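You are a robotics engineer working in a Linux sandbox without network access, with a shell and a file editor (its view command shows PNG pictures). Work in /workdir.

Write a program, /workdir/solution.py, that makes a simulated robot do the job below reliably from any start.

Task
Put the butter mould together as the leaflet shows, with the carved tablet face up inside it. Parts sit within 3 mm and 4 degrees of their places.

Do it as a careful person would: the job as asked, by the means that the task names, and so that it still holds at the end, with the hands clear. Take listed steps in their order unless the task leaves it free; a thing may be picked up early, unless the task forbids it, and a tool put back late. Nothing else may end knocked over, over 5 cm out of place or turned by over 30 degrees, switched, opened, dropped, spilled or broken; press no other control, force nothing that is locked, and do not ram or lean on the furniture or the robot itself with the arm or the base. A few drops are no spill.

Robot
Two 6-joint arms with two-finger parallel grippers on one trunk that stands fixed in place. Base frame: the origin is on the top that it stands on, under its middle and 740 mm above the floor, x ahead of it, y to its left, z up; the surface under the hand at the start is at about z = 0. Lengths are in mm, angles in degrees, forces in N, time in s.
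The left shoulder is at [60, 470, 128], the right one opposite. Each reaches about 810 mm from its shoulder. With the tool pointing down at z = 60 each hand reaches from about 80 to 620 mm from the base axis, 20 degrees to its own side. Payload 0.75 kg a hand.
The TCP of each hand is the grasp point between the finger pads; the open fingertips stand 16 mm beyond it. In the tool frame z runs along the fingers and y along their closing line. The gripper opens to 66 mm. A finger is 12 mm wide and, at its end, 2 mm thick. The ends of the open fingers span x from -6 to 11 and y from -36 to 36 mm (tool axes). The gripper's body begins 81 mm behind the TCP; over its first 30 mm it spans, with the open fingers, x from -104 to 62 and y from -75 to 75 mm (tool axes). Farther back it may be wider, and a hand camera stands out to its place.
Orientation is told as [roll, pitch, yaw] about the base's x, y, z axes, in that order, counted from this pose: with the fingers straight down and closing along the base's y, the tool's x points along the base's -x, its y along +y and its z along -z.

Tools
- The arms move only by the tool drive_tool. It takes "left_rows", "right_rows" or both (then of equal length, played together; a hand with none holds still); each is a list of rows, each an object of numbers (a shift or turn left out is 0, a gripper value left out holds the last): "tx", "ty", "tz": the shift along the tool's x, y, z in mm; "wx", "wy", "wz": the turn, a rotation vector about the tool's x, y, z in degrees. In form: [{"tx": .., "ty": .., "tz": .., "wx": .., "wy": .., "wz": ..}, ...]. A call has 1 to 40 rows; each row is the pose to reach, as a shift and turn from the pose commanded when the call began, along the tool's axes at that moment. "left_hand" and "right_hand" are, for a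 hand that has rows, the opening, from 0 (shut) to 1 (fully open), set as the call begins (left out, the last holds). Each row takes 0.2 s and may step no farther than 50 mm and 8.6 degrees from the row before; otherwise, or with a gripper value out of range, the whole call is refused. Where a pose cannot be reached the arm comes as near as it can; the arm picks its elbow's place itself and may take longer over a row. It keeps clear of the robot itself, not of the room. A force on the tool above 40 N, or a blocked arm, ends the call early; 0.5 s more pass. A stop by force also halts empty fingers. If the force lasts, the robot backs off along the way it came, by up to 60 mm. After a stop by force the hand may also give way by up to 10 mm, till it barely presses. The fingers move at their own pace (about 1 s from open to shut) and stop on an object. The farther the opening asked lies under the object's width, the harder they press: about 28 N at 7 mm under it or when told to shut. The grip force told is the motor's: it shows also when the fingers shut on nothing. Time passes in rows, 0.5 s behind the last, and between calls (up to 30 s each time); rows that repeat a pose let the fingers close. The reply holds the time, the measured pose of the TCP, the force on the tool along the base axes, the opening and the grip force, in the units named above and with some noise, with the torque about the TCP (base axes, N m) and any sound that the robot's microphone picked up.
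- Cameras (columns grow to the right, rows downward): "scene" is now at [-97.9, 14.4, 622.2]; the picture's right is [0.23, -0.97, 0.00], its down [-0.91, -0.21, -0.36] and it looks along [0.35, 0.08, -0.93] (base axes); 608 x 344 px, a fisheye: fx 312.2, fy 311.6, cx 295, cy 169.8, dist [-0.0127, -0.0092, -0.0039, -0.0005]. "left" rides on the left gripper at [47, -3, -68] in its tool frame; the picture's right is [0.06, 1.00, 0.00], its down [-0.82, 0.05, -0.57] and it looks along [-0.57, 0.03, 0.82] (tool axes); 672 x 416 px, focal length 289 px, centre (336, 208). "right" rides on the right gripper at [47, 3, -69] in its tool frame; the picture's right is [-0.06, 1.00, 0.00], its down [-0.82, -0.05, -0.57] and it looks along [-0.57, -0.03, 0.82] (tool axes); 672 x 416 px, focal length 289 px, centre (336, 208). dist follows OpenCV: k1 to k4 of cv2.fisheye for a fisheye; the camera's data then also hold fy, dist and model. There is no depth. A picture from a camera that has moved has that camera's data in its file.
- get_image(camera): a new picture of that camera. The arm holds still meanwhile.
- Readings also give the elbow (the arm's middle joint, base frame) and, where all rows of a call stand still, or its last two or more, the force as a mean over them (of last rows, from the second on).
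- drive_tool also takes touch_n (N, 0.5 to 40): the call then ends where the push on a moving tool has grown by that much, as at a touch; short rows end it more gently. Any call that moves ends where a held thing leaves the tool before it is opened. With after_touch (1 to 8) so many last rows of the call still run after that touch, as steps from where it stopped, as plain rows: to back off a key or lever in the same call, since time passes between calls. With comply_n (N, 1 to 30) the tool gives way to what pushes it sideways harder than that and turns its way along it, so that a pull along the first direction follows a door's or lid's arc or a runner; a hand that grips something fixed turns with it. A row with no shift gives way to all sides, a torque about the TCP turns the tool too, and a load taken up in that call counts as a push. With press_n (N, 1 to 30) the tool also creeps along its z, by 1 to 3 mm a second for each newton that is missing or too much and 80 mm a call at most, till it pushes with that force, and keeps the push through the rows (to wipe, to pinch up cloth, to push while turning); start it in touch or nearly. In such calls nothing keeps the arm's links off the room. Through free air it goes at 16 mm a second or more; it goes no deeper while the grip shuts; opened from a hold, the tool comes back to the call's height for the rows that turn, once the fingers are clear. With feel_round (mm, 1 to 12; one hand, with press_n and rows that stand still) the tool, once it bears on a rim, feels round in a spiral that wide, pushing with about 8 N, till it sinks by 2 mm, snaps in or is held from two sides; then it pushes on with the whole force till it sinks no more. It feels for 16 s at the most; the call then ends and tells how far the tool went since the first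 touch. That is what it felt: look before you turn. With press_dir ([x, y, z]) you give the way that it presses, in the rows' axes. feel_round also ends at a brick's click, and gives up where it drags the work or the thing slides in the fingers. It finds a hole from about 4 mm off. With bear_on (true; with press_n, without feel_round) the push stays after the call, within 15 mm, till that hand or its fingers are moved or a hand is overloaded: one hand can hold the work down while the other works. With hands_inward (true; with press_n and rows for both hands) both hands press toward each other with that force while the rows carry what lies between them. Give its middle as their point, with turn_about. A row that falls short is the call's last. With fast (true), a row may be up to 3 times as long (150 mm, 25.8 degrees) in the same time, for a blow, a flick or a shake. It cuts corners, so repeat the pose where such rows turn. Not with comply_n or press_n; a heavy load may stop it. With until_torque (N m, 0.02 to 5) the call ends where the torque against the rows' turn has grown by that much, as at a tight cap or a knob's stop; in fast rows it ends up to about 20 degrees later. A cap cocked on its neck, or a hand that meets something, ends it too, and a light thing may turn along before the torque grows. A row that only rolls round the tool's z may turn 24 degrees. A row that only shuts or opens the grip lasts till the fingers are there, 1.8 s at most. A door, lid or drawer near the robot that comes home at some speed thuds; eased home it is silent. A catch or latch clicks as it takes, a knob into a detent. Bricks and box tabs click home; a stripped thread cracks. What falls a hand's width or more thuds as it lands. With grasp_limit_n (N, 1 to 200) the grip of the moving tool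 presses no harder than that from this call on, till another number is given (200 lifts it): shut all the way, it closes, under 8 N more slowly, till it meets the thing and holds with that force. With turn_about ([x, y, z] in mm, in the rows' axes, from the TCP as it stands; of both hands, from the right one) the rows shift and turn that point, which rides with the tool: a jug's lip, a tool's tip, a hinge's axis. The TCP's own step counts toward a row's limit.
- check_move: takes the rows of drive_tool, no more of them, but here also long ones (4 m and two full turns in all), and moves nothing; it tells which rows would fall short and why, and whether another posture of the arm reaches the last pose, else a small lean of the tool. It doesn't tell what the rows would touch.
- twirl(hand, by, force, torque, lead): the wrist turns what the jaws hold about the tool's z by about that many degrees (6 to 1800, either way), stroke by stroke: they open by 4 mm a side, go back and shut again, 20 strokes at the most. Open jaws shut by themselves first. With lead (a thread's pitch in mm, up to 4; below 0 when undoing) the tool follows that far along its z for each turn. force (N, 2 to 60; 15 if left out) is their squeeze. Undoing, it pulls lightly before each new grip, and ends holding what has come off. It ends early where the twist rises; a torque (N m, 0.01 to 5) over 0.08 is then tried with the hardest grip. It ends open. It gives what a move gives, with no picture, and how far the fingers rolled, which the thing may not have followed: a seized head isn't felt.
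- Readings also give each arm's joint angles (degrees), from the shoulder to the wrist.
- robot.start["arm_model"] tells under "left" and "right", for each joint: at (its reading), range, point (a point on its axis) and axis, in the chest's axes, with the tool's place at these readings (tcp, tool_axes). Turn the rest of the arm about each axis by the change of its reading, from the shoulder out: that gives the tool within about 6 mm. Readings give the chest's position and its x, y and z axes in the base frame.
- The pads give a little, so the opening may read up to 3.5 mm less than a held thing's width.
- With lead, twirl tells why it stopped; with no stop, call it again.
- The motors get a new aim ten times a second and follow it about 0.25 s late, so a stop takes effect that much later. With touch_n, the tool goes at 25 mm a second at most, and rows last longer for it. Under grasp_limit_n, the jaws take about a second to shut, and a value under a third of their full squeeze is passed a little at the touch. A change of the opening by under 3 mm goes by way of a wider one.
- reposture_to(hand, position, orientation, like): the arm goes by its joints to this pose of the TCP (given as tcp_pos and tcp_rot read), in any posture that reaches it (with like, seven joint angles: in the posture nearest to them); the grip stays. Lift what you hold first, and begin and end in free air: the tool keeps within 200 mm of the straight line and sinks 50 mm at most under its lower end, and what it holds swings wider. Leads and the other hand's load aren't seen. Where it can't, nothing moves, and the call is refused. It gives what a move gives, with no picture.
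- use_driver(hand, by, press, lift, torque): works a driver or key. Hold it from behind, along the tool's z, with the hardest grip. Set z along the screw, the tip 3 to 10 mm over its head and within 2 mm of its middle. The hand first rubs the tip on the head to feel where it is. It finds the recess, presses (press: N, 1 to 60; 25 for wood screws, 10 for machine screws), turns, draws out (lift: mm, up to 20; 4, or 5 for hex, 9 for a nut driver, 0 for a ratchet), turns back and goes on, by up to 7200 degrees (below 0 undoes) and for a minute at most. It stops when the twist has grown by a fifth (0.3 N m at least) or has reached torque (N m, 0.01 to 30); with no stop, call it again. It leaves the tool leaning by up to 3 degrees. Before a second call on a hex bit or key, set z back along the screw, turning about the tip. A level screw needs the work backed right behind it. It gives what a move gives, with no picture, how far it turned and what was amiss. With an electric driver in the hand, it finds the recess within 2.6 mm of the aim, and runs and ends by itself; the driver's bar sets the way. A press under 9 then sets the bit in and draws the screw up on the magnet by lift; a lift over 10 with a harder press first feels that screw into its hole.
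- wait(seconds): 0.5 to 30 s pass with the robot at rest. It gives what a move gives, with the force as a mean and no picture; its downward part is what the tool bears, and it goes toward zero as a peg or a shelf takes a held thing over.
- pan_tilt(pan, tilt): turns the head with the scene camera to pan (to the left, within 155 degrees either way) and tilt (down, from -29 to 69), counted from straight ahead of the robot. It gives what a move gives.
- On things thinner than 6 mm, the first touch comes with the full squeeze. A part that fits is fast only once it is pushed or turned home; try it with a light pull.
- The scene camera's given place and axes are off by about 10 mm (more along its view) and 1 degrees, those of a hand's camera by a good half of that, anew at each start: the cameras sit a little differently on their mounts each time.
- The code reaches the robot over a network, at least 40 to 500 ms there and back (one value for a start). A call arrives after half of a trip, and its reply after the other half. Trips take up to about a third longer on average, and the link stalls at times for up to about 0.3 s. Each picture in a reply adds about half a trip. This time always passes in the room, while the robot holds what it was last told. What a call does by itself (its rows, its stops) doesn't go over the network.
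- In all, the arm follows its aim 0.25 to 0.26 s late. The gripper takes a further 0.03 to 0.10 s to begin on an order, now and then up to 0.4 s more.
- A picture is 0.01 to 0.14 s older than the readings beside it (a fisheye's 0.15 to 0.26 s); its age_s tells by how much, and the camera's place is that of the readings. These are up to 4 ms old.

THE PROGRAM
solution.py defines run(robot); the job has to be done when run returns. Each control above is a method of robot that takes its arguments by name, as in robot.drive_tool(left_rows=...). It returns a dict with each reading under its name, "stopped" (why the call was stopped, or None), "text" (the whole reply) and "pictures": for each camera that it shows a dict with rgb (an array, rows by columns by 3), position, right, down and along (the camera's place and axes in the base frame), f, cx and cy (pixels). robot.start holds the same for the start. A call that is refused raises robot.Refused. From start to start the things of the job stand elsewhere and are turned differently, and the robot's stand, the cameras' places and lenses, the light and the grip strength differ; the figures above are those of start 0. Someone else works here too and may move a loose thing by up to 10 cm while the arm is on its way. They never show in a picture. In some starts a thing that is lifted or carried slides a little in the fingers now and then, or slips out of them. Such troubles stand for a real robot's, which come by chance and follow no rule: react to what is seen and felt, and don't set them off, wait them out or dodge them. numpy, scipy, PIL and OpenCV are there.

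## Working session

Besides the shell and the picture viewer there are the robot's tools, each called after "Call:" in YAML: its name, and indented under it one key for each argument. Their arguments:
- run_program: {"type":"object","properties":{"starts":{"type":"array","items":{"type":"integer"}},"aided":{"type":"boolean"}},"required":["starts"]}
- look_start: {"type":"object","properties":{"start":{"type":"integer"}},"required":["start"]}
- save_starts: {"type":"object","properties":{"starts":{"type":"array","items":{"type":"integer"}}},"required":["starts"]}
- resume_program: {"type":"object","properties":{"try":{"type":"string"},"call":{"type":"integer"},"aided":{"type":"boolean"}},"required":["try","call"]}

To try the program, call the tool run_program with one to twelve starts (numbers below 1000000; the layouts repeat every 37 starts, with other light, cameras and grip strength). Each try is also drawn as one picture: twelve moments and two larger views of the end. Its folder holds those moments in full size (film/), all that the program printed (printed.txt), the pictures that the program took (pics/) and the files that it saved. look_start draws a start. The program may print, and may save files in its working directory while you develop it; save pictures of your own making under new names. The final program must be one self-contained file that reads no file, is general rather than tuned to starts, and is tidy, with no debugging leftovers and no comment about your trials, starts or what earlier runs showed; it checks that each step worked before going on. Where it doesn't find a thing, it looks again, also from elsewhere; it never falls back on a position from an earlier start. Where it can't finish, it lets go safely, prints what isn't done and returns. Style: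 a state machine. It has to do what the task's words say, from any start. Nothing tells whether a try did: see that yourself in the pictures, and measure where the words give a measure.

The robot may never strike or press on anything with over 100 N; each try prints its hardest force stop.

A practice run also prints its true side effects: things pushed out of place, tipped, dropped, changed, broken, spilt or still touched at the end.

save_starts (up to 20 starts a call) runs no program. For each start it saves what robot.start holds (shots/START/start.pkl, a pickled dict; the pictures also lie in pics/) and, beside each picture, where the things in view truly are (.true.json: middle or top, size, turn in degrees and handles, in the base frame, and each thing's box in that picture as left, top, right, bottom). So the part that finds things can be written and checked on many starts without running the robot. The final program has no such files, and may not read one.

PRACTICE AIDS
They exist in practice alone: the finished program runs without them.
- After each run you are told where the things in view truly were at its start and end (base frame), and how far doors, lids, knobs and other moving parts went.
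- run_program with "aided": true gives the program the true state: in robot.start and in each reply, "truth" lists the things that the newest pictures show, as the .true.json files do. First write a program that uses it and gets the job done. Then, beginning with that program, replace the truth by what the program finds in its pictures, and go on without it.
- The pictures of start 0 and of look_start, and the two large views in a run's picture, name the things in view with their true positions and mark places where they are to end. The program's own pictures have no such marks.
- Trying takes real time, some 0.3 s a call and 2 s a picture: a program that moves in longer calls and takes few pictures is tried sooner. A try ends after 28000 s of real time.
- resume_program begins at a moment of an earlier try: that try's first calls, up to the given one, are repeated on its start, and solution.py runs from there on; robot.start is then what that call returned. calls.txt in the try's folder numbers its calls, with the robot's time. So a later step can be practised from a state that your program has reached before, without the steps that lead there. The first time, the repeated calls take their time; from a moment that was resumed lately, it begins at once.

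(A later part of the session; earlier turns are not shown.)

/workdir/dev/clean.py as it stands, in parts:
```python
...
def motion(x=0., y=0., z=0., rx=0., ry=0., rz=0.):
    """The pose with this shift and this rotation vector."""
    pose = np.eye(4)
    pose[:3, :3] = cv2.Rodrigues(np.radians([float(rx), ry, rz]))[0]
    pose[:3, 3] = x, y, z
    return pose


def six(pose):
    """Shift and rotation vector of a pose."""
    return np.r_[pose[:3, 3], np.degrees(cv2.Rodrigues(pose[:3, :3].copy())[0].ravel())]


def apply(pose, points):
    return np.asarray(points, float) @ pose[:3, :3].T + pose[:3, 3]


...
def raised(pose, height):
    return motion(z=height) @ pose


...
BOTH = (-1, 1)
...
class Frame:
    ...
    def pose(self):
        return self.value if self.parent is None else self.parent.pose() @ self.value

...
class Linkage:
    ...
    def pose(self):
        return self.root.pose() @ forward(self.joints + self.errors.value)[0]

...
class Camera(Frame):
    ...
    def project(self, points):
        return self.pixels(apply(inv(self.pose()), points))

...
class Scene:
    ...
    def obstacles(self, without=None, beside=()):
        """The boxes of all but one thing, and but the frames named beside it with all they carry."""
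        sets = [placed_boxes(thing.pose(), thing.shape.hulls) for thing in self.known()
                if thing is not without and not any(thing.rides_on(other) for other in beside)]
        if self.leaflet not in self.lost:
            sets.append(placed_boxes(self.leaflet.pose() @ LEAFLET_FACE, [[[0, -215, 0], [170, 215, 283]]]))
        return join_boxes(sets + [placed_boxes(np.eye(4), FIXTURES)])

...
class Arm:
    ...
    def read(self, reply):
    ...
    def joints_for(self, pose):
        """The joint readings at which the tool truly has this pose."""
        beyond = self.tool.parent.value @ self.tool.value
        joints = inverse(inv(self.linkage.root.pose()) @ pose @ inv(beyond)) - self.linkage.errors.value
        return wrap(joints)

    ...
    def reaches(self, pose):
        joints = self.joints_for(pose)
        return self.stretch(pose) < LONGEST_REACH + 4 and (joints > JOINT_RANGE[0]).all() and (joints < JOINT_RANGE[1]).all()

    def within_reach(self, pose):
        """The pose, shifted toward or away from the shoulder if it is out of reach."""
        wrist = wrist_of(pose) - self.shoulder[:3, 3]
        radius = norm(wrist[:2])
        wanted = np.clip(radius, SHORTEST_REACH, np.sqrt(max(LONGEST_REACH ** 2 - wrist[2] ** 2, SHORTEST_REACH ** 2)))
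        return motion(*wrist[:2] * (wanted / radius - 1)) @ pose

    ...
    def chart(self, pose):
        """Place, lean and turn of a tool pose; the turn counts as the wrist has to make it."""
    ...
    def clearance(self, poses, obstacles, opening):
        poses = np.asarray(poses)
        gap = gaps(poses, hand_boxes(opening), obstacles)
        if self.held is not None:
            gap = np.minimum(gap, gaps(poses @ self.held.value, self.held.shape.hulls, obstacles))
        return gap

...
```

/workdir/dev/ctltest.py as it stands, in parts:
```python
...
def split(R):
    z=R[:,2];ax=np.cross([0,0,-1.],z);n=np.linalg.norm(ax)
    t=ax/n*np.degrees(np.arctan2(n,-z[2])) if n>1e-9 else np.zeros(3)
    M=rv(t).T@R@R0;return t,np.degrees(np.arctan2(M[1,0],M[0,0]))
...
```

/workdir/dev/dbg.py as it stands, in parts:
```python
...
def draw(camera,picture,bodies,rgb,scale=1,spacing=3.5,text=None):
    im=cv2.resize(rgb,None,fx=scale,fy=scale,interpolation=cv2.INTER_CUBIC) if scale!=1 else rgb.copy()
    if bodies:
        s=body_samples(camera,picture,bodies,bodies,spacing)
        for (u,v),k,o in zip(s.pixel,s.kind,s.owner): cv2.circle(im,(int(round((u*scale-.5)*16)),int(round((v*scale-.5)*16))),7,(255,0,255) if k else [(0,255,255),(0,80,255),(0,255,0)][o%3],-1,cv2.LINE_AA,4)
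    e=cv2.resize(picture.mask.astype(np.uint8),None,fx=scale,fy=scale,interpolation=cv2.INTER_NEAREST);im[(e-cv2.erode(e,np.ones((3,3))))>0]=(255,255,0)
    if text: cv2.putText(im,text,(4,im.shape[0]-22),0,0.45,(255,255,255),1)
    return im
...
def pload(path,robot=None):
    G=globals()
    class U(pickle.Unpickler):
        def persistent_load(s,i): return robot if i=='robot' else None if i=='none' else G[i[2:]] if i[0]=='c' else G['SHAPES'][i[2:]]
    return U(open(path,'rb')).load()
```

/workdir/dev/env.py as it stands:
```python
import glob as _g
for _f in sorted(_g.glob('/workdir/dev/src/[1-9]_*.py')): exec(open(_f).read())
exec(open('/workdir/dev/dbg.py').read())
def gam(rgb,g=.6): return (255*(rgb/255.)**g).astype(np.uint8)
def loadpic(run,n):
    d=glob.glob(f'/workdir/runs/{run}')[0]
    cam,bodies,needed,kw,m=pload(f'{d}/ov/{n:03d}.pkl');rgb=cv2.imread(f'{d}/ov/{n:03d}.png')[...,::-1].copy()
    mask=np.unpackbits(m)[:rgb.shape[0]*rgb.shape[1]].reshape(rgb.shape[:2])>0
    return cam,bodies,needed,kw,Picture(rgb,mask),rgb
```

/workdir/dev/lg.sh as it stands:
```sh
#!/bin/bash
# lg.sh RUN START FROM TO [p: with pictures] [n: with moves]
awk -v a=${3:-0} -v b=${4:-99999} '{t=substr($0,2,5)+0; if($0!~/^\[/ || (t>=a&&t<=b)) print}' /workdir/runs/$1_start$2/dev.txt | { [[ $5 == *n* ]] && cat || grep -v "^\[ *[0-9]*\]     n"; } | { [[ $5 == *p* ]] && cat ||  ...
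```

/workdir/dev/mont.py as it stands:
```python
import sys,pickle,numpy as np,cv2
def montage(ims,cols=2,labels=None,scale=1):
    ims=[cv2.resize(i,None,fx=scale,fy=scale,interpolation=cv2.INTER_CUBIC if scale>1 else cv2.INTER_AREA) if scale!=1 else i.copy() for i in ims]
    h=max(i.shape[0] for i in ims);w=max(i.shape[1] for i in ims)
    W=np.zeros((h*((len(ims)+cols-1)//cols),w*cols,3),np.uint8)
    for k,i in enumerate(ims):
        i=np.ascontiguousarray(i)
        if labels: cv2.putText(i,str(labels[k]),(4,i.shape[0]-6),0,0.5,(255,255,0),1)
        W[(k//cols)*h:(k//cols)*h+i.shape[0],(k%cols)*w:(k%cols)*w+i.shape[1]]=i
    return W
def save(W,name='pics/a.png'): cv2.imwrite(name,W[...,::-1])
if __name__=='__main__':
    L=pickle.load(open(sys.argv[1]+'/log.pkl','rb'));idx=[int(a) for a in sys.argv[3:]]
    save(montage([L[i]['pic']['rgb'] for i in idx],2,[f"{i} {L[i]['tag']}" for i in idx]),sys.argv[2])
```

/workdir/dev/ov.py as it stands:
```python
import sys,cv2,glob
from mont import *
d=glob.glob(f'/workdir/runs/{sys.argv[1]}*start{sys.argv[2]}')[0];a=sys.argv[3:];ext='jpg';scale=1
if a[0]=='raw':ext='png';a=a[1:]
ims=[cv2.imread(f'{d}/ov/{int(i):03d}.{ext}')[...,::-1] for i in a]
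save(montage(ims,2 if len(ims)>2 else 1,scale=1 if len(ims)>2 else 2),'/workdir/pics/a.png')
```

```bash
cd /workdir; W=200 dev/lg.sh 017 6 800 912 pn
```

```text
[ 806] pic 90 call 325 (0.8s) base:123/0.71 *ramm:227/0.76 [-0.2 1. -0.1 0.2 0. 0. ]
[ 815] CARRY call 329 right rammer w 27.3
[ 820] pic 91 call 331 (4.2s) sh:249/0.90 *ramm:330/0.83 clam:2/0.50 clam:24/0.67 side:12/0.75 end:16/0.69 [ 0.1 0.3 1.5 0.2 -0.4 -0.1] [-0.7 0.1 -0.2 -0.1 0. -0.1]
[ 820] in hand [ 0.9 -0.3 -1.2 -0.1 0.2 -0.3] errors [ 0.2 0.5 -0.4 -0.4 0.8 -0.7]
[ 820] INSERT call 331 right rammer w 27.2
[ 827] n5 PNone miss [-2.1 -2.6 40. -4. 2.2 -0.2] F [ 2. 5. -1.] dq [ 0.04 -0.13 -0.14 -0.03 -0.01 -0.14] w 27.2
[ 831] n14 PNone miss [-1.9 -2.2 25.1 -3.6 2.3 -0.1] F [-2. -3. -1.] dq [-0.11 -0.01 -0.26 0.37 0.1 -0.23] w 27.2
[ 831] pic 92 call 334 (2.5s) sh:172/0.83 *ramm:329/0.93 clam:122/0.98 clam:67/1.00 side:20/0.95 end:8/1.00 [-0. 0.1 0.2 0.1 -0.3 0.1] [ 0.5 2.7 -0.3 -0.4 -0.4 0.4]
[ 835] n2 PNone miss [ 0. 0.3 32.3 -4.1 0.8 -0.6] F [-1. -1. -4.] dq [ 0. -0.19 0.42 -0.18 -0.91 -0.13] w 27.2
[ 838] n14 PNone miss [-2.7 -1.5 25.5 -3.9 2.5 0.1] F [ 2. 4. -2.] dq [ 0.12 -0.04 -0.19 0.07 0.15 0.21] w 27.2
[ 838] pic 93 call 337 (4.2s) sh:201/0.86 *ramm:328/0.92 clam:122/0.98 clam:68/1.00 side:10/0.70 end:1/1.00 [-0. 0.1 0.1 0.1 -0.2 0.1] [-0. 3.5 -0.3 -0.1 0. -0.1]
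[ 844] n2 PNone miss [-1.7 1.7 34.4 -3.9 2.1 0.4] F [-0. -0. -4.] dq [-0.05 0.07 0.38 0.02 -0.67 0.04] w 27.2
[ 848] n14 PNone miss [-3.2 -3.6 27.9 -4. 2.7 0.1] F [ 2. 4. -0.] dq [-0.07 0.12 -0.01 -0.02 0.05 0.08] w 27.2
[ 848] pic 94 call 340 (4.4s) sh:225/0.93 *ramm:327/0.89 clam:134/0.90 clam:73/0.95 side:117/0.87 end:20/0.40 [-0. 0.1 0. 0.2 -0.2 0. ] [-0.1 0.2 -0.2 -0. 0. 0.4]
[ 855] n5 PNone miss [-3.7 -5.5 22.8 -4.3 2.5 0.2] F [-0. -1. 0.] dq [-0.17 -0.16 0.41 -0.26 -0.24 0.06] w 27.2
[ 863] n38 P2.5 miss [-0.2 5.4 14.2 0.3 0.8 -0.5] F [-1. -8. 4.] dq [ 0.38 0.41 -1.41 0.25 1.8 0.06] w 26.6
[ 868] n12 P4 miss [-1.4 1.6 14.1 -0.2 0.6 -0.9] F [-0. -6. 5.] dq [ 0.28 0.36 -0.59 -0.21 0.93 -0.46] w 26.6
[ 868] pic 95 call 346 (5.1s) sh:119/0.82 *ramm:323/0.94 clam:128/1.00 clam:106/1.00 side:107/0.12 [ 1.7 -9.9 3.3 -13.1 -1.9 0. ] [-1.5 0.1 0.2 0.1 0. -0.4]
[ 868] touch [ -1.2 -8. 17. -13.2 -1.2 -0.5] [21.7 10.3 23.8 12.4] true (15.0, 13)
[ 887] n54 P4 miss [ 0.1 7.1 11.8 0.5 0.1 -0.3] F [3. 0. 5.] dq [ 0.57 -0.01 -1.05 0.54 1.08 0.09] w 26.3
[ 891] n12 P4 miss [-1.7 3.2 12.4 0.1 0.5 -0.7] F [ 2. -4. 5.] dq [ 0.3 0.11 -0.06 0.22 0.38 -0.43] w 26.3
[ 892] pic 96 call 352 (3.2s) sh:84/0.69 *ramm:202/0.80 clam:126/1.00 clam:107/0.98 side:17/1.00 [-1.5 5. 4.4 -0.8 2.2 0.2] [-0.5 -2.8 -0.2 -0. -0.1 -0.2]
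[ 892] touch [-4.2 5.4 16.9 -0.7 2.6 0.3] [19.4 18.8 15. 14.4] true (13.0, 22)
[ 906] n45 P4 miss [-1. 2.1 17. 0. 0.4 -0.5] F [ 1. -5. 3.] dq [ 0.23 0.18 -0.28 0.08 0.5 -0.29] w 25.9
[ 907] pic 97 call 356 (2.1s) *base:27/0.93 sh:71/0.72 *ramm:318/0.77 clam:114/1.00 clam:104/0.98 side:234/0.96 [ 3. -9.2 9.4 -0.6 -4. 0.4] [-0.5 0.2 0.3 -0.1 0. -0.3]
[ 907] touch [ 1.7 -6.9 26. -0.7 -3.5 0. ] [23.4 22.8 29.2 28.6] true (14.0, 24)
[ 907] ENTER rammer False looks 3 true (14.0, 24) [ 1.7 -6.9 26. -0.7 -3.5 0. ] hand [ 1.1 -1.7 -18.1 -4.7 -14. -0.5] (1, 1)
[ 911] n3 PNone miss [ 2.8 -9.9 33.9 -1.2 -4.1 0.1] F [ 0. -1. -4.] dq [-0.09 -0.3 0.51 -0.62 -0.69 0.2 ] w 25.9
```

```bash
cd /workdir; python3 dev/ov.py 017 6 92 94 95 96
```

```text
(no output)
```

View /workdir/pics/a.png

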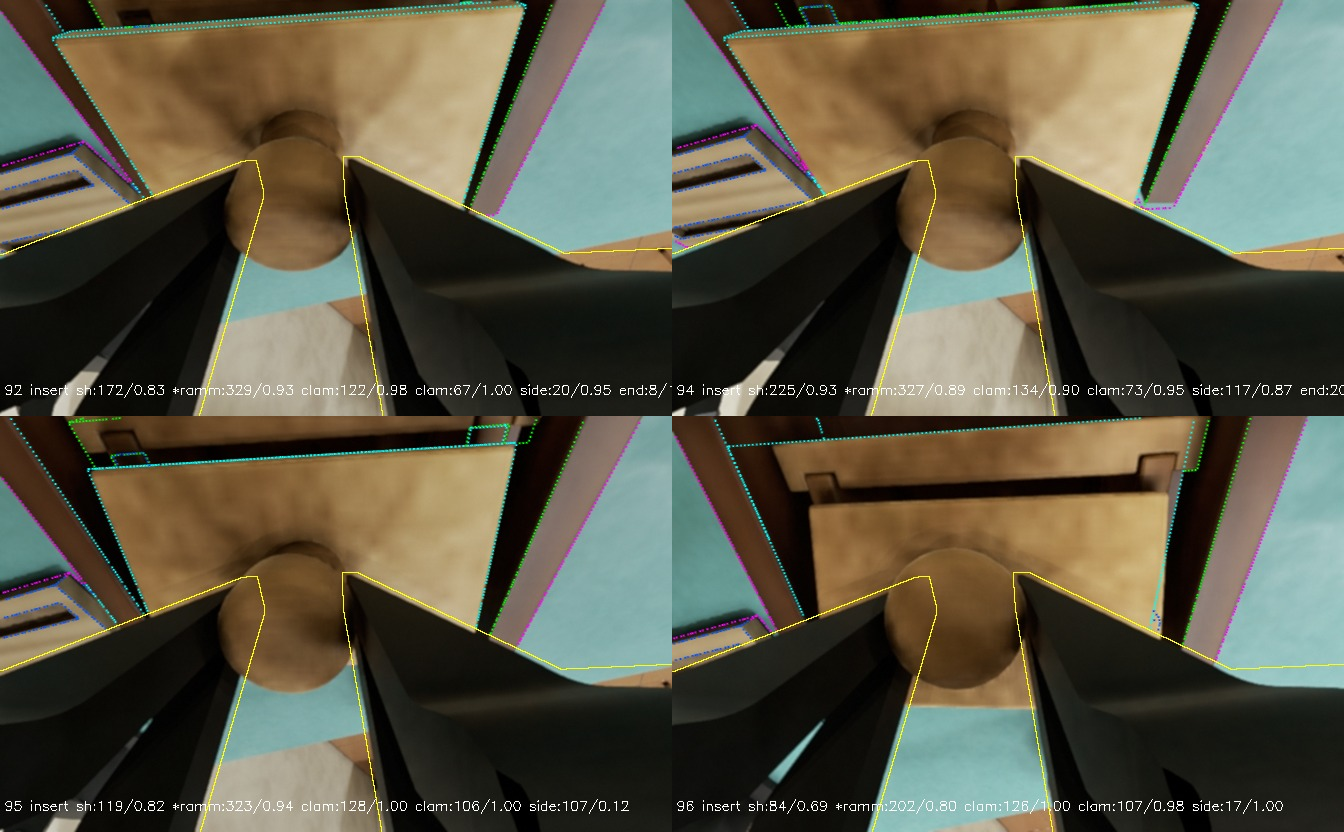

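```bash
cd /workdir; W=190 dev/lg.sh 017 8 395 530 pn
```

```text
[ 395] pic 47 call 173 (1.0s) sh:290/0.88 eh:272/0.98 clam:24/0.75 end:85/0.66 *end:105/0.84 [ 0.2 0.7 -0.3 0. 0.1 -0.1]
[ 405] CARRY call 177 left end w 8.8
[ 411] pic 48 call 179 (0.9s) *base:253/0.96 sh:144/0.99 eh:42/0.98 tabl:56/0.96 side:292/0.97 side:186/0.98 *end:82/0.88 [-0.3 -0. -0.9 0. 0.1 0.2] [-0.4 -0.3 0.3 -0.1 0.2 0.1]
[ 411] in hand [ 0.3 0.1 1.8 0. 0.1 -0.2] errors [-0.5 0.4 -0. 3.6 1.3 1.8]
[ 411] INSERT call 179 left end w 8.8
[ 416] n15 PNone miss [ 2.6 4.5 65.3 9. -4. 0.2] F [ 1. -1. 1.] dq [-0.25 0.15 0.03 -0.04 -0.15 -0.08] w 8.8
[ 416] pic 49 call 181 (0.9s) *base:207/0.99 sh:119/0.99 eh:105/0.98 tabl:89/0.99 side:279/0.98 side:172/0.94 *end:82/0.89 [-0. 0. -0.1 0. 0. 0. ] [ 0. 0.2 0.1 -0. -0.1 -0.1]
[ 418] n2 PNone miss [-0.1 4.7 71.3 9.1 -3.4 0.2] F [-0. -1. -1.] dq [ 0.08 -0.08 0.23 0.27 -0.74 -0.07] w 8.8
[ 422] n14 PNone miss [ 0.1 1.7 60.1 9.2 -3.7 0.1] F [ 1. -0. 0.] dq [ 0.16 -0.24 -0.32 0. 0.18 0.37] w 8.8
[ 422] pic 50 call 184 (0.4s) *base:212/0.97 sh:123/0.98 eh:87/1.00 tabl:130/0.99 side:299/0.97 side:179/0.92 *end:82/0.85 [-0.2 -0.1 -0.1 -0.1 0.2 -0. ] [ 0. 0.2 -0.2 -0. -0. 0. ]
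[ 424] n2 PNone miss [-2. 3.2 66.8 9.5 -3. 0.1] F [-0. 1. -4.] dq [-0.01 -0.01 0.17 0.07 -0.77 -0.23] w 8.8
[ 428] n14 PNone miss [ 1.9 1.3 64.4 8.9 -4.2 -0.2] F [ 1. -3. -1.] dq [ 0.08 0.09 -0.06 -0.07 0.23 -0.05] w 8.8
[ 428] pic 51 call 187 (0.7s) *base:211/0.97 sh:115/0.99 eh:105/0.97 tabl:104/0.99 side:288/0.98 side:181/0.94 *end:105/0.83 [-1.6 -0.8 -8.1 -0.5 1.1 -0.9] [-0.1 -0. 0.2 -0. -0. -0. ]
[ 430] n2 PNone miss [-0.6 2.9 62.6 8.6 -2.6 -1.1] F [-0. -1. -2.] dq [-0.01 -0.06 0.25 0.07 -0.66 -0.23] w 8.8
[ 434] n14 PNone miss [ 1.1 1.9 65.1 8.9 -4. -0.1] F [ 1. -4. -0.] dq [ 0.01 0.15 0.01 0.14 -0.07 -0.16] w 8.8
[ 434] pic 52 call 190 (0.7s) *base:211/0.97 sh:124/0.98 eh:136/0.99 tabl:164/0.98 side:281/0.98 side:178/0.96 end:13/0.31 *end:81/0.90 [-0. -0. 0. 0. 0.1 -0.1] [-0.2 0.3 0.1 0. 0.1 0. ]
[ 436] n5 PNone miss [ 2.2 1.9 59.7 8.9 -4.1 0. ] F [ 0. -1. 1.] dq [-0. 0.04 0.08 -0.01 0.07 0.01] w 8.8
[ 446] n40 P2.5 miss [-0.8 -1.3 29.6 0. -0.2 -0.3] F [ 1. -6. 1.] dq [ 0.07 -0.83 -3.77 -0.25 4.7 0.33] w 8.8
[ 450] n14 P4 miss [ 1.5 -0.9 3.1 -1.2 -1.3 -0.4] F [-1. 0. 3.] dq [-0.04 -0.18 -4.56 0.03 6.51 0.24] w 8.8
[ 453] n7 P4 miss [ 1.3 0.6 -2.5 -0.1 -0.4 -0.1] F [-4. 3. 13.] dq [ 0.09 -0.13 -0.42 -0.25 0.94 0.22] w 8.8
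[ 454] pic 53 call 198 (1.3s) *base:200/0.97 sh:12/1.00 tabl:53/1.00 side:311/0.93 side:84/0.94 *end:74/0.74 [-1.5 0. 0.4 0.1 1.4 -0.2] [ 0.5 0.6 -0.2 0.2 0.1 0.1]
[ 454] touch [-0.4 -0.4 -1.6 0.1 0.7 -1. ] [-1.3 -1.3 -2. -2. ] true (0.0, 1)
[ 454] ENTER end True looks 1 true (0.0, 1) [-0.4 -0.4 -1.6 0.1 0.7 -1. ] hand [-1.7 0.5 9.2 -0.5 -2.8 1. ] (-1, -1)
[ 459] n13 PNone miss [-1.6 0.7 67.9 0.3 1.3 -0.9] F [-1. -0. -2.] dq [-0.08 -0.22 0.32 0.15 -0.71 -0.07] w 8.8
[ 463] n14 PNone miss [-2.3 4. 65.5 9.2 4.4 0.2] F [-2. 5. -1.] dq [-0.15 -0.04 0.37 0.1 -0.7 -0.1 ] w 8.8
[ 463] pic 54 call 201 (2.4s) *base:271/0.97 sh:194/0.99 eh:69/1.00 tabl:82/1.00 side:349/0.88 side:196/0.92 *end:84/0.90 [-2.8 0. -1.8 0. 2.7 0.2] [-0.2 -0.6 -0.2 -0.3 -0. -0.1]
[ 467] n2 PNone miss [-6.1 4.9 68.3 9.3 7.6 0.6] F [-1. 5. -2.] dq [ 0.03 -0.15 -0.11 -0.01 -0.03 0.01] w 8.8
[ 471] n14 PNone miss [-1.5 2.6 62.8 9.2 3.8 -0. ] F [-1. 0. -2.] dq [ 0.09 0.07 -0.35 -0.25 0.3 0.12] w 8.8
[ 471] pic 55 call 204 (0.6s) *base:232/0.97 sh:143/0.99 eh:106/0.99 tabl:75/0.99 side:296/0.96 side:159/0.91 *end:84/0.93 [-0.1 0. -0.2 -0. 0.2 0.1] [-0.3 0.1 0.2 -0. -0. -0.1]
[ 473] n3 PNone miss [-1.6 0.1 60.7 8.6 4. -0.1] F [ 2. -5. 1.] dq [ 0.02 0.02 0.37 0.34 -0.08 -0.06] w 8.8
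[ 482] n40 P2.5 miss [ 3.1 -1.6 50.1 -0.4 -0.9 0.2] F [ 2. -5. 5.] dq [ 0.02 0.2 -1.61 -0.41 2.29 0.7 ] w 8.8
[ 489] n24 P4 miss [ 3.9 -1.5 49.9 -1.1 -1.3 -0.1] F [ 1. -4. 6.] dq [-0.05 0.49 -0.99 -0.04 2.17 0.18] w 8.8
[ 490] pic 56 call 210 (1.2s) *base:263/0.98 sh:59/1.00 eh:47/0.94 tabl:118/1.00 side:433/0.90 side:126/0.94 *end:76/0.87 [-3.4 0. -1.4 0.1 3.9 -0. ] [-0.1 0.1 0.3 0.1 0. 0.1]
[ 490] touch [-1. -1.5 48.1 -1.1 2.5 -0.3] [49.5 49.3 46.9 46.7] true (54.0, 5)
[ 505] n59 P4 miss [ 4.3 -0.2 45.5 -0.2 -1.3 -0.2] F [-3. 4. 6.] dq [ 0.17 -0.05 -0.73 -0.91 1.82 0.59] w 8.8
[ 511] n23 P4 miss [ 3.4 -0.1 45.7 -0.5 -0.7 -0.3] F [0. 1. 7.] dq [-0.13 0.01 -0.14 -0.03 1.02 -0.16] w 8.8
[ 512] pic 57 call 216 (1.0s) *base:253/0.94 sh:39/1.00 eh:70/0.96 tabl:116/0.99 side:445/0.91 side:105/0.94 *end:77/0.88 [-1.7 -0. -1.2 0. 1.6 -0.2] [ 0.2 -0.5 -0.1 0. -0. -0. ]
[ 512] touch [-0.5 -0.4 44.7 -0.5 0.9 -0.5] [45.2 45.2 44.2 44.2] true (52.0, 9)
[ 526] n52 P4 miss [ 3.4 -0.9 44. -0.3 -1.1 -0.1] F [-3. 4. 7.] dq [ 0.22 0.01 -0.44 -0.76 1.38 0.67] w 8.8
[ 527] pic 58 call 220 (2.3s) *base:248/0.87 sh:31/1.00 eh:87/0.97 tabl:108/0.99 side:435/0.91 side:65/0.95 *end:78/0.94 [-0.9 -0. -0.6 -0. 1. -0.1] [-0.1 0.4 0.2 0. 0. -0. ]
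[ 527] touch [ 2.6 -1.1 43.3 -0.3 -0.2 -0.2] [43.2 43.2 43.5 43.4] true (51.0, 12)
[ 527] ENTER end False looks 3 true (51.0, 12) [ 2.6 -1.1 43.3 -0.3 -0.2 -0.2] hand [ -3.5 0.6 13.5 -0.4 -12.2 1.1] (1, -1)
```

```bash
cd /workdir; python3 dev/ov.py 017 8 50 51 55 58
```

```text
(no output)
```

View /workdir/pics/a.png

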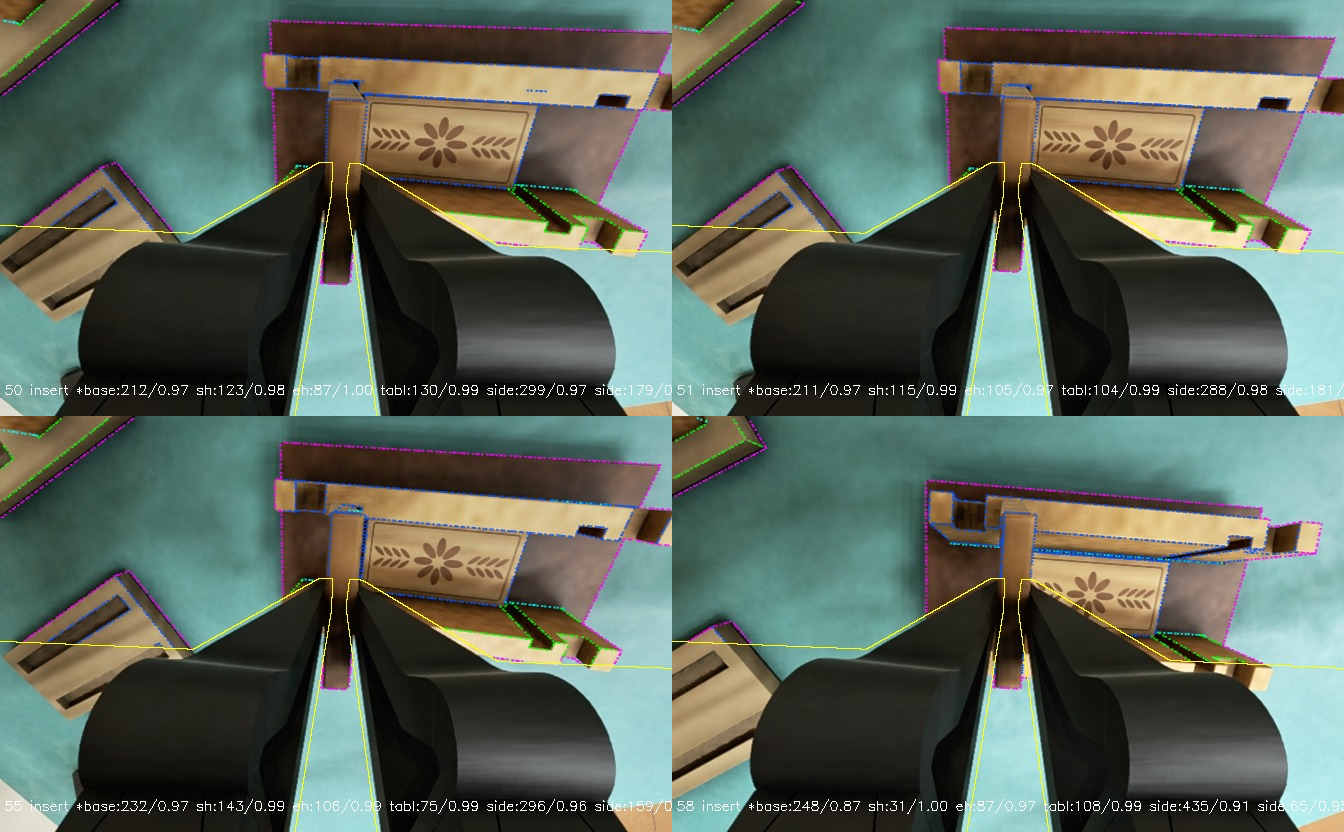

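```bash
cd /workdir; cat > dev/t.py <<'E'
exec(open('/workdir/dev/env.py').read())
ims=[]
for run,n in(('017_start8',50),('017_start8',51),('017_start10',52),('017_start11',50)):
    cam,bodies,needed,kw,pic,rgb=loadpic(run,n)
    held=needed[0];print(held.kind,six(held.value).round(1))
    S=5;im=draw(cam,pic,[held],gam(rgb,.8),scale=S,spacing=6)
    c=cam.project(apply(held.pose(),[(0,0,56)]))[0];u=int(c[0])
    ims.append(im[50*S:310*S,(u-40)*S:(u+40)*S])
save(montage(ims,4))
E
python3 dev/t.py
```

```text
end [  -3.1    0.    51.4 -179.5    0.3  -12.5]
end [ -3.4   0.1  51.5 179.5  -0.3  12.8]
end [   4.7   -0.2   47.3 -179.7    0.1    2.9]
end [  2.7   0.   49.1 179.8   0.3   1.3]
```

View /workdir/pics/a.png

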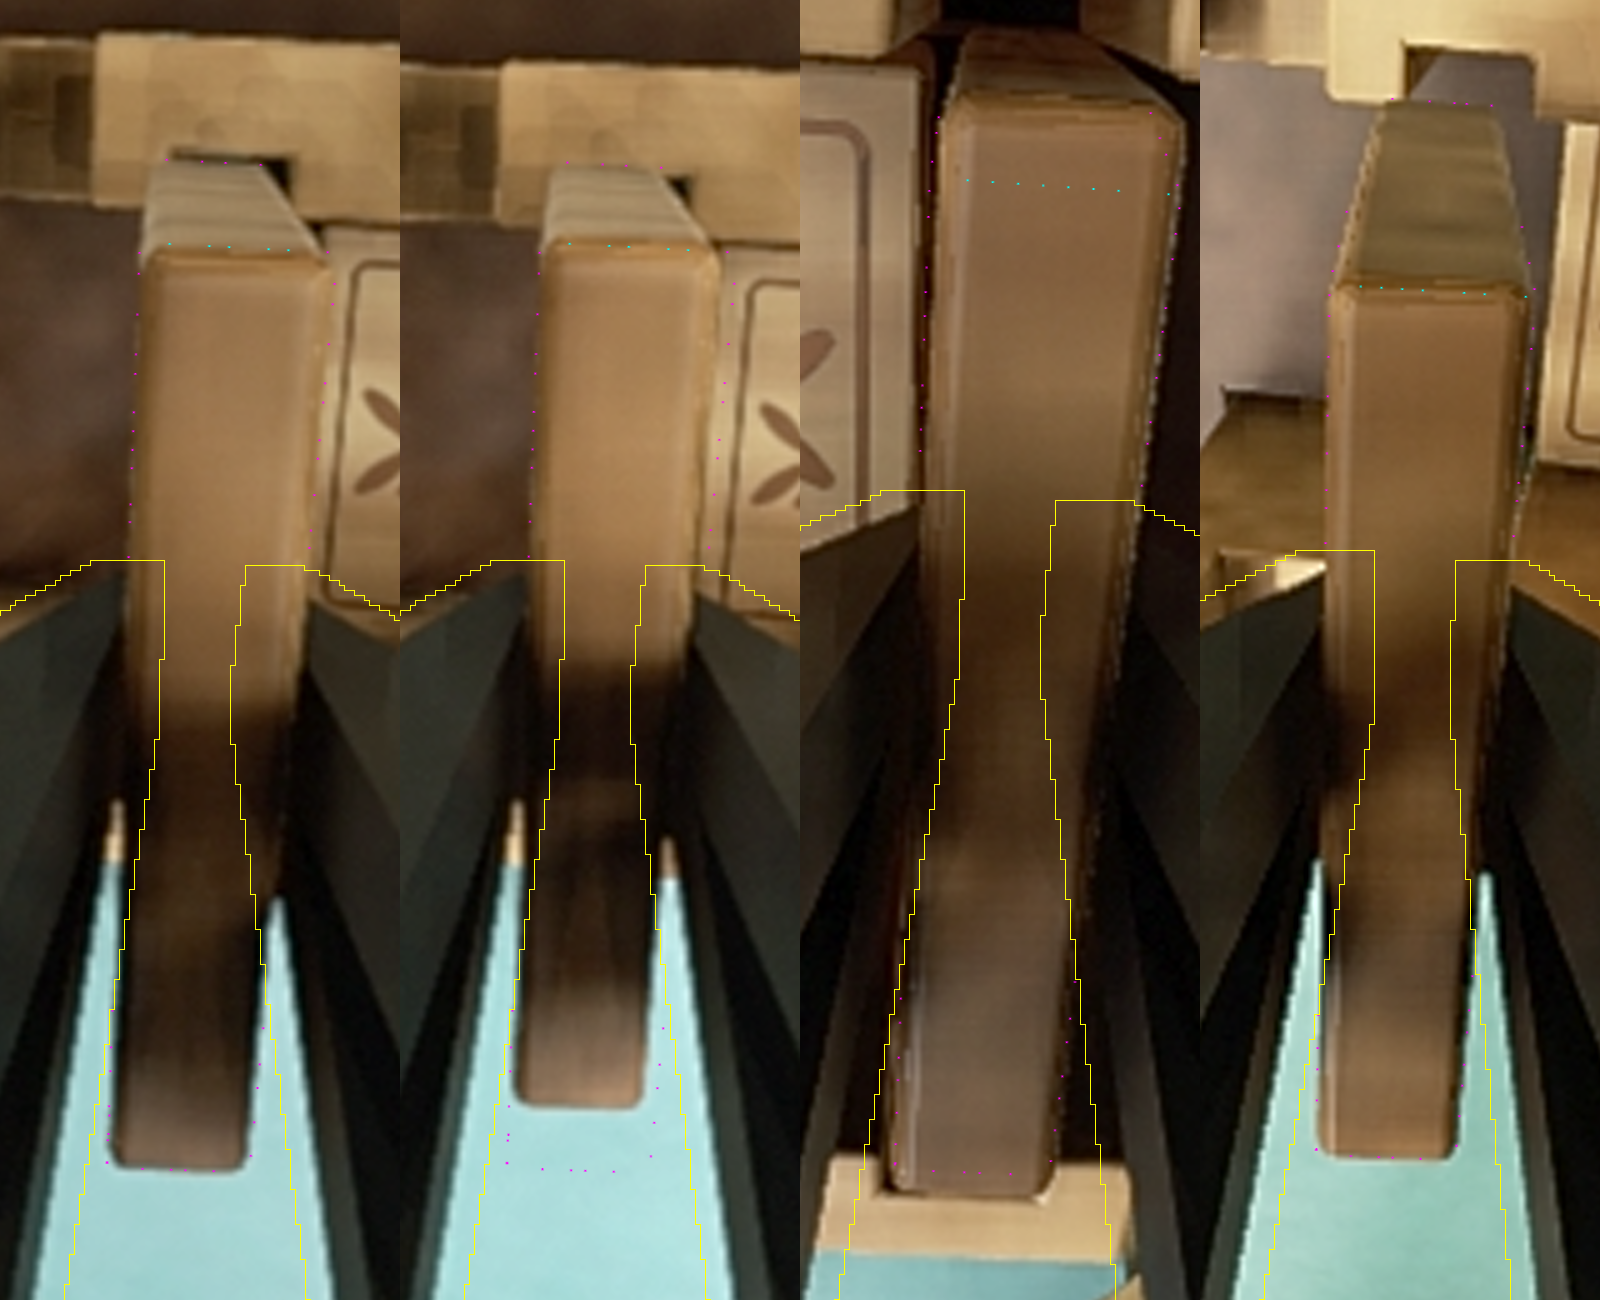

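```bash
cd /workdir; W=200 dev/lg.sh 017 3 55 82; W=200 dev/lg.sh 017 7 55 87 p; for s in 6 11; do grep "CARRY" runs/017_start$s/dev.txt | awk '{print $(NF-2),$NF}' | sort -u | tr '\n' ' ';echo; done; cat > dev/t.py <<'E'
exec(open('/workdir/dev/env.py').read())
a=sorted(glob.glob('runs/017_start7/pics/*_scene.png'))[-1];b=sorted(glob.glob('runs/017_start3/pics/*_scene.png'))[-1]
save(montage([cv2.imread(f)[...,::-1] for f in(a,b)]+[cv2.resize(cv2.imread(sorted(glob.glob(f'runs/017_start{k}/film/*'))[-1])[...,::-1],(608,344)) for k in(7,3)],2,scale=1.3))
E
python3 dev/t.py
```

```text
[ 57] RELEASE call 33 right base w 50.9
[ 61] CHECK call 36 right base w 61.9
[ 63] SURVEY call 38
[ 72] CHOOSE call 41
[ 72] plan left tablet cost 9.4 grasp [ -4. 0. 24. 13. -0. -180.] at [139. 33. -0.] seat [ 0. 0. 21. 0. 0. 180.]
[ 72] INSPECT call 41 left tablet w 15.8
[ 72] RECOVER call 41 left tablet w 15.8 Trouble('there is no clear way for the left arm') 
[ 72] RETREAT call 41 left tablet w 15.8
[ 80] SURVEY call 44
[ 80] CHOOSE call 45
[ 80] plan left tablet cost 9.4 grasp [ -4. 0. 24. 13. -0. -180.] at [139. 33. -0.] seat [ 0. 0. 21. 0. 0. 180.]
[ 80] INSPECT call 45 left tablet w 35.8
[ 80] RECOVER call 45 left tablet w 35.8 Trouble('there is no clear way for the left arm') 
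[ 80] RETREAT call 45 left tablet w 35.8
[ 55] RELEASE call 34 right base w 51.3
[ 60] CHECK call 37 right base w 62.2
[ 61] pic 7 call 39 (0.8s) *base:598/1.00 sh:241/0.97 clam:33/0.88 side:116/0.55 side:55/0.73 [-0.3 -1.1 -1.2 -0.3 0.2 0.1]
[ 61] SURVEY call 39
[ 67] HEAD 8 call 41 (0.2s) base:387/0.99 sh:238/0.82 eh:133/0.93 ramm:99/0.91 tabl:77/0.84 clam:81/0.93 clam:85/0.87 side:160/0.66 side:165/0.64 end:47/0.96 end:45/0.91
[ 67] HEAD 9 call 41 (0.2s) base:387/0.99 sh:238/0.82 eh:133/0.93 ramm:100/0.90 tabl:77/0.81 clam:81/0.93 clam:85/0.87 side:161/0.65 side:165/0.64 end:47/0.96 end:45/0.91
[ 67] CHOOSE call 41
[ 67] plan right tablet cost 1.6 grasp [ 3. 0. 24. 0. 0. 0.] at [ 226. -432. 0.] seat [ 0. 0. 21. 0. 0. 180.]
[ 67] INSPECT call 41 right tablet w 66.0
[ 73] pic 10 call 43 (0.5s) base:219/0.84 ramm:26/0.85 *tabl:123/0.99 clam:184/0.96 clam:109/0.83 [ 1.5 3.3 -1.3 -0.2 0.2 0.3]
[ 73] plan right tablet cost 1.9 grasp [ 3. 0. 24. 0. 0. 0.] at [ 225. -433. 0.] seat [ 0. 0. 21. 0. 0. 180.]
[ 73] GRASP call 43 right tablet w 66.0
[ 78] pic 11 call 46 (0.8s) *tabl:240/0.18 clam:68/0.96 [ 0.8 0.3 0.9 -0.1 -0.3 -0. ]
[ 78] RECOVER call 46 right tablet w 66.0 Missing(<<run_path>.Body object at 0x7fe9b649ad70>) tablet
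[ 78] RETREAT call 46 right tablet w 66.0
[ 81] SURVEY call 47
[ 86] HEAD 12 call 49 (0.3s) base:387/0.99 sh:238/0.81 eh:133/0.93 ramm:99/0.89 tabl:77/0.00 clam:81/0.93 clam:85/0.87 side:160/0.65 side:165/0.62 end:47/0.96 end:45/0.91
[ 86] HEAD 13 call 49 (0.2s) base:387/0.99 sh:238/0.81 eh:133/0.93 ramm:100/0.89 tabl:77/0.60 clam:81/0.93 clam:85/0.87 side:161/0.65 side:165/0.62 end:47/0.96 end:45/0.91
[ 86] CHOOSE call 49
[ 86] RECOVER call 49 Trouble('no arm can bring the tablet to the base') 
[ 86] RETREAT call 49
[ 86] SURVEY call 49
[ 86] HEAD 14 call 50 (0.2s) base:387/0.99 sh:238/0.80 eh:132/0.95 ramm:100/0.90 tabl:79/0.61 clam:81/0.93 clam:85/0.87 side:162/0.67 side:165/0.62 end:46/0.96 end:45/0.91
[ 86] HEAD 15 call 50 (0.2s) base:387/0.99 sh:238/0.80 eh:132/0.95 ramm:100/0.90 tabl:79/0.62 clam:81/0.93 clam:85/0.87 side:161/0.67 side:165/0.62 end:46/0.96 end:45/0.91
[ 86] CHOOSE call 50
[ 86] RECOVER call 50 Trouble('no arm can bring the tablet to the base') 
[ 86] RETREAT call 50
[ 86] SURVEY call 50
[ 86] HEAD 16 call 51 (0.2s) base:387/0.99 sh:238/0.81 eh:132/0.95 ramm:100/0.91 tabl:79/0.58 clam:81/0.93 clam:85/0.87 side:161/0.67 side:164/0.62 end:46/0.96 end:45/0.89
[ 86] HEAD 17 call 51 (0.2s) base:387/0.99 sh:238/0.82 eh:132/0.95 ramm:100/0.91 tabl:79/0.58 clam:81/0.93 clam:85/0.87 side:161/0.67 side:164/0.62 end:46/0.96 end:45/0.89
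[ 86] CHOOSE call 51
[ 86] RECOVER call 51 Trouble('no arm can bring the tablet to the base') 
[ 86] RETREAT call 51
[ 86] SURVEY call 51
[ 86] HEAD 18 call 52 (0.2s) base:387/0.99 sh:238/0.82 eh:132/0.97 ramm:100/0.90 tabl:79/0.61 clam:81/0.93 clam:85/0.87 side:161/0.67 side:164/0.62 end:46/0.96 end:45/0.91
[ 86] HEAD 19 call 52 (0.2s) base:387/0.99 sh:238/0.82 eh:132/0.96 ramm:100/0.90 tabl:79/0.61 clam:81/0.93 clam:85/0.87 side:161/0.67 side:164/0.62 end:46/0.96 end:45/0.91
[ 86] CHOOSE call 52
[ 86] RECOVER call 52 Trouble('no arm can bring the tablet to the base') 
[ 86] RETREAT call 52
[ 86] SURVEY call 52
[ 86] HEAD 20 call 53 (0.2s) base:387/0.99 sh:238/0.82 eh:132/0.96 ramm:100/0.91 tabl:79/0.61 clam:81/0.94 clam:85/0.87 side:161/0.67 side:164/0.63 end:46/0.96 end:45/0.91
[ 86] HEAD 21 call 53 (0.2s) base:387/0.99 sh:238/0.82 eh:132/0.96 ramm:100/0.91 tabl:79/0.61 clam:81/0.94 clam:85/0.87 side:161/0.66 side:164/0.63 end:46/0.96 end:45/0.91
[ 86] CHOOSE call 53
[ 86] RECOVER call 53 Trouble('no arm can bring the tablet to the base') 
[ 86] RETREAT call 53
[ 86] SURVEY call 53
[ 86] HEAD 22 call 54 (0.2s) base:387/0.99 sh:238/0.82 eh:132/0.95 ramm:100/0.90 tabl:79/0.59 clam:81/0.93 clam:85/0.87 side:161/0.67 side:163/0.61 end:46/0.96 end:45/0.89
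[ 86] HEAD 23 call 54 (0.2s) base:387/0.99 sh:238/0.82 eh:132/0.95 ramm:100/0.90 tabl:79/0.59 clam:81/0.93 clam:85/0.87 side:161/0.67 side:162/0.62 end:46/0.96 end:45/0.89
[ 86] CHOOSE call 54
[ 86] RECOVER call 54 Trouble('no arm can bring the tablet to the base') 
[ 86] RETREAT call 54
[ 86] SURVEY call 54
[ 86] HEAD 24 call 55 (0.2s) base:387/0.99 sh:238/0.82 eh:132/0.94 ramm:100/0.91 tabl:79/0.61 clam:81/0.93 clam:85/0.87 side:161/0.66 side:161/0.63 end:46/0.96 end:45/0.91
[ 86] HEAD 25 call 55 (0.2s) base:387/0.99 sh:238/0.82 eh:132/0.94 ramm:100/0.91 tabl:79/0.61 clam:81/0.93 clam:85/0.87 side:161/0.66 side:161/0.63 end:46/0.96 end:45/0.91
[ 86] CHOOSE call 55
[ 86] RECOVER call 55 Trouble('no arm can bring the tablet to the base') 
[ 86] GIVE_UP call 55
clamp 13.0 clamp 13.2 end 8.8 end 9.1 rammer 27.3 side 13.5 tablet 49.1 
base 51.0 clamp 13.1 end 9.0 end 9.1 rammer 25.2 rammer 25.3 rammer 27.8 side 13.3 side 13.4 tablet 48.9 
```

View /workdir/pics/a.png

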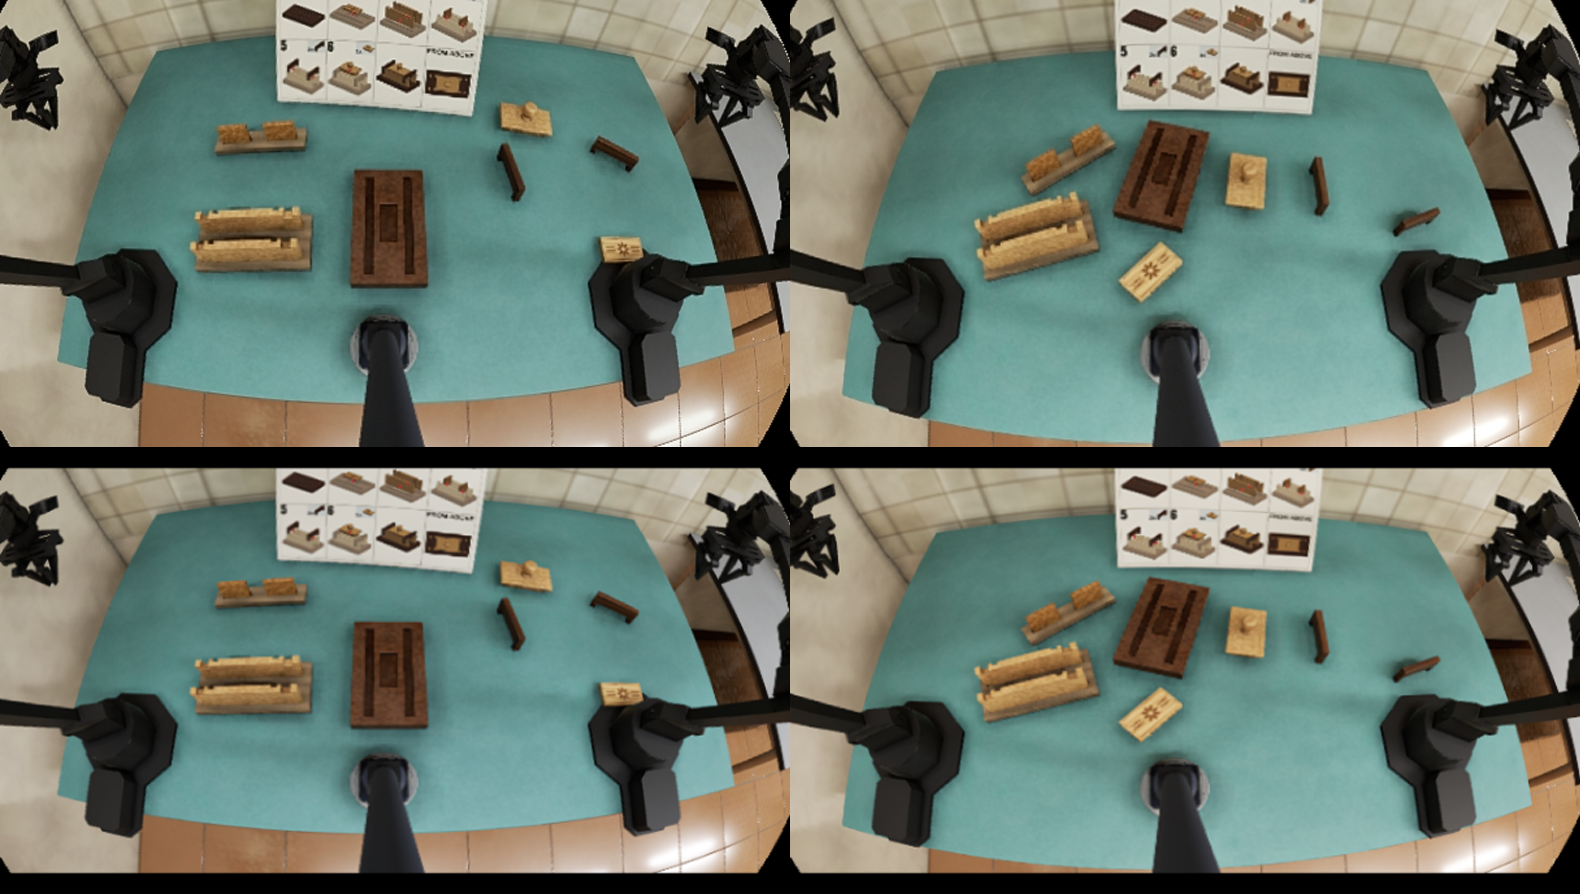

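```bash
cd /workdir; cat > dev/t.py <<'E'
exec(open('/workdir/dev/env.py').read())
j=pload('runs/017_start3/st/41_inspect.pkl');_,arm,part,grasp,parent,seat=j.plan
for shift, height in ((45, 125), (20, 85), (70, 95)):
    v=arm.within_reach(raised(part.pose() @ grasp @ motion(x=shift), height))
    print(arm.chart(v),arm.clearance([v],j.scene.obstacles(),66),arm.reaches(v),arm.joints_for(v))
print(arm.clearance([part.pose()@grasp],j.scene.obstacles(without=part),66))
f=sorted(glob.glob('runs/017_start6/st/*_check.pkl'),key=lambda f:int(f.split('/')[-1].split('_')[0]))[-1];j=pload(f);_,arm,part,grasp,parent,seat=j.plan
v=arm.within_reach(raised(part.pose() @ grasp @ motion(x=45), 80))
for p in(arm.pose(),v):print(arm.chart(p),arm.clearance([p],j.scene.obstacles(),66),arm.reaches(p),arm.joints_for(p))
# the arm's foot and the pole, drawn over the head picture
cam,bodies,needed,kw,pic,rgb=loadpic('017_start7',13)
S=5;im=cv2.resize(gam(rgb,.5),None,fx=S,fy=S,interpolation=cv2.INTER_CUBIC)
def ring(x,y,r,z,c):
    a=np.linspace(0,6.283,50);p=cam.project(np.c_[x+r*np.cos(a),y+r*np.sin(a),a*0+z])*S
    for u in p:cv2.circle(im,tuple(map(int,u)),1,c,-1)
for s in BOTH:
    ring(60,s*470,90,0,(255,255,0));ring(60,s*470,70,0,(255,0,0));ring(60,s*470,50,128,(0,255,0));ring(60,s*470,50,60,(0,255,255))
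ring(0,0,50,0,(255,255,0));ring(0,0,25,100,(0,255,0));ring(0,0,25,300,(0,255,255))
save(montage([im[160*S:330*S,20*S:150*S],im[160*S:330*S,250*S:340*S],im[160*S:330*S,440*S:570*S]],3,scale=.75))
E
python3 dev/t.py
```

```text
[110.21  61.   155.21   5.66   5.7  -44.45] [-25.48] True [-80.73  15.63  83.55  -4.7   87.35 -35.79]
[127.88  43.67 111.72   5.66   5.7  -44.45] [-10.44] True [-78.88  21.29  83.46  -4.53  81.94 -33.53]
[ 92.54  78.34 128.7    5.66   5.7  -44.45] [-25.51] True [-82.75  13.02  92.52  -4.99  80.84 -37.23]
[3.7]
[219.99  -8.74 160.11 -18.22 -43.36 158.54] [-35.66] True [ 87.    34.16  64.95 -43.3   97.12 -70.22]
[259.84 -25.72 192.15   3.48   7.41 155.91] [50.37] True [ 62.33  25.44  61.79   8.81  92.16 -92.36]
```

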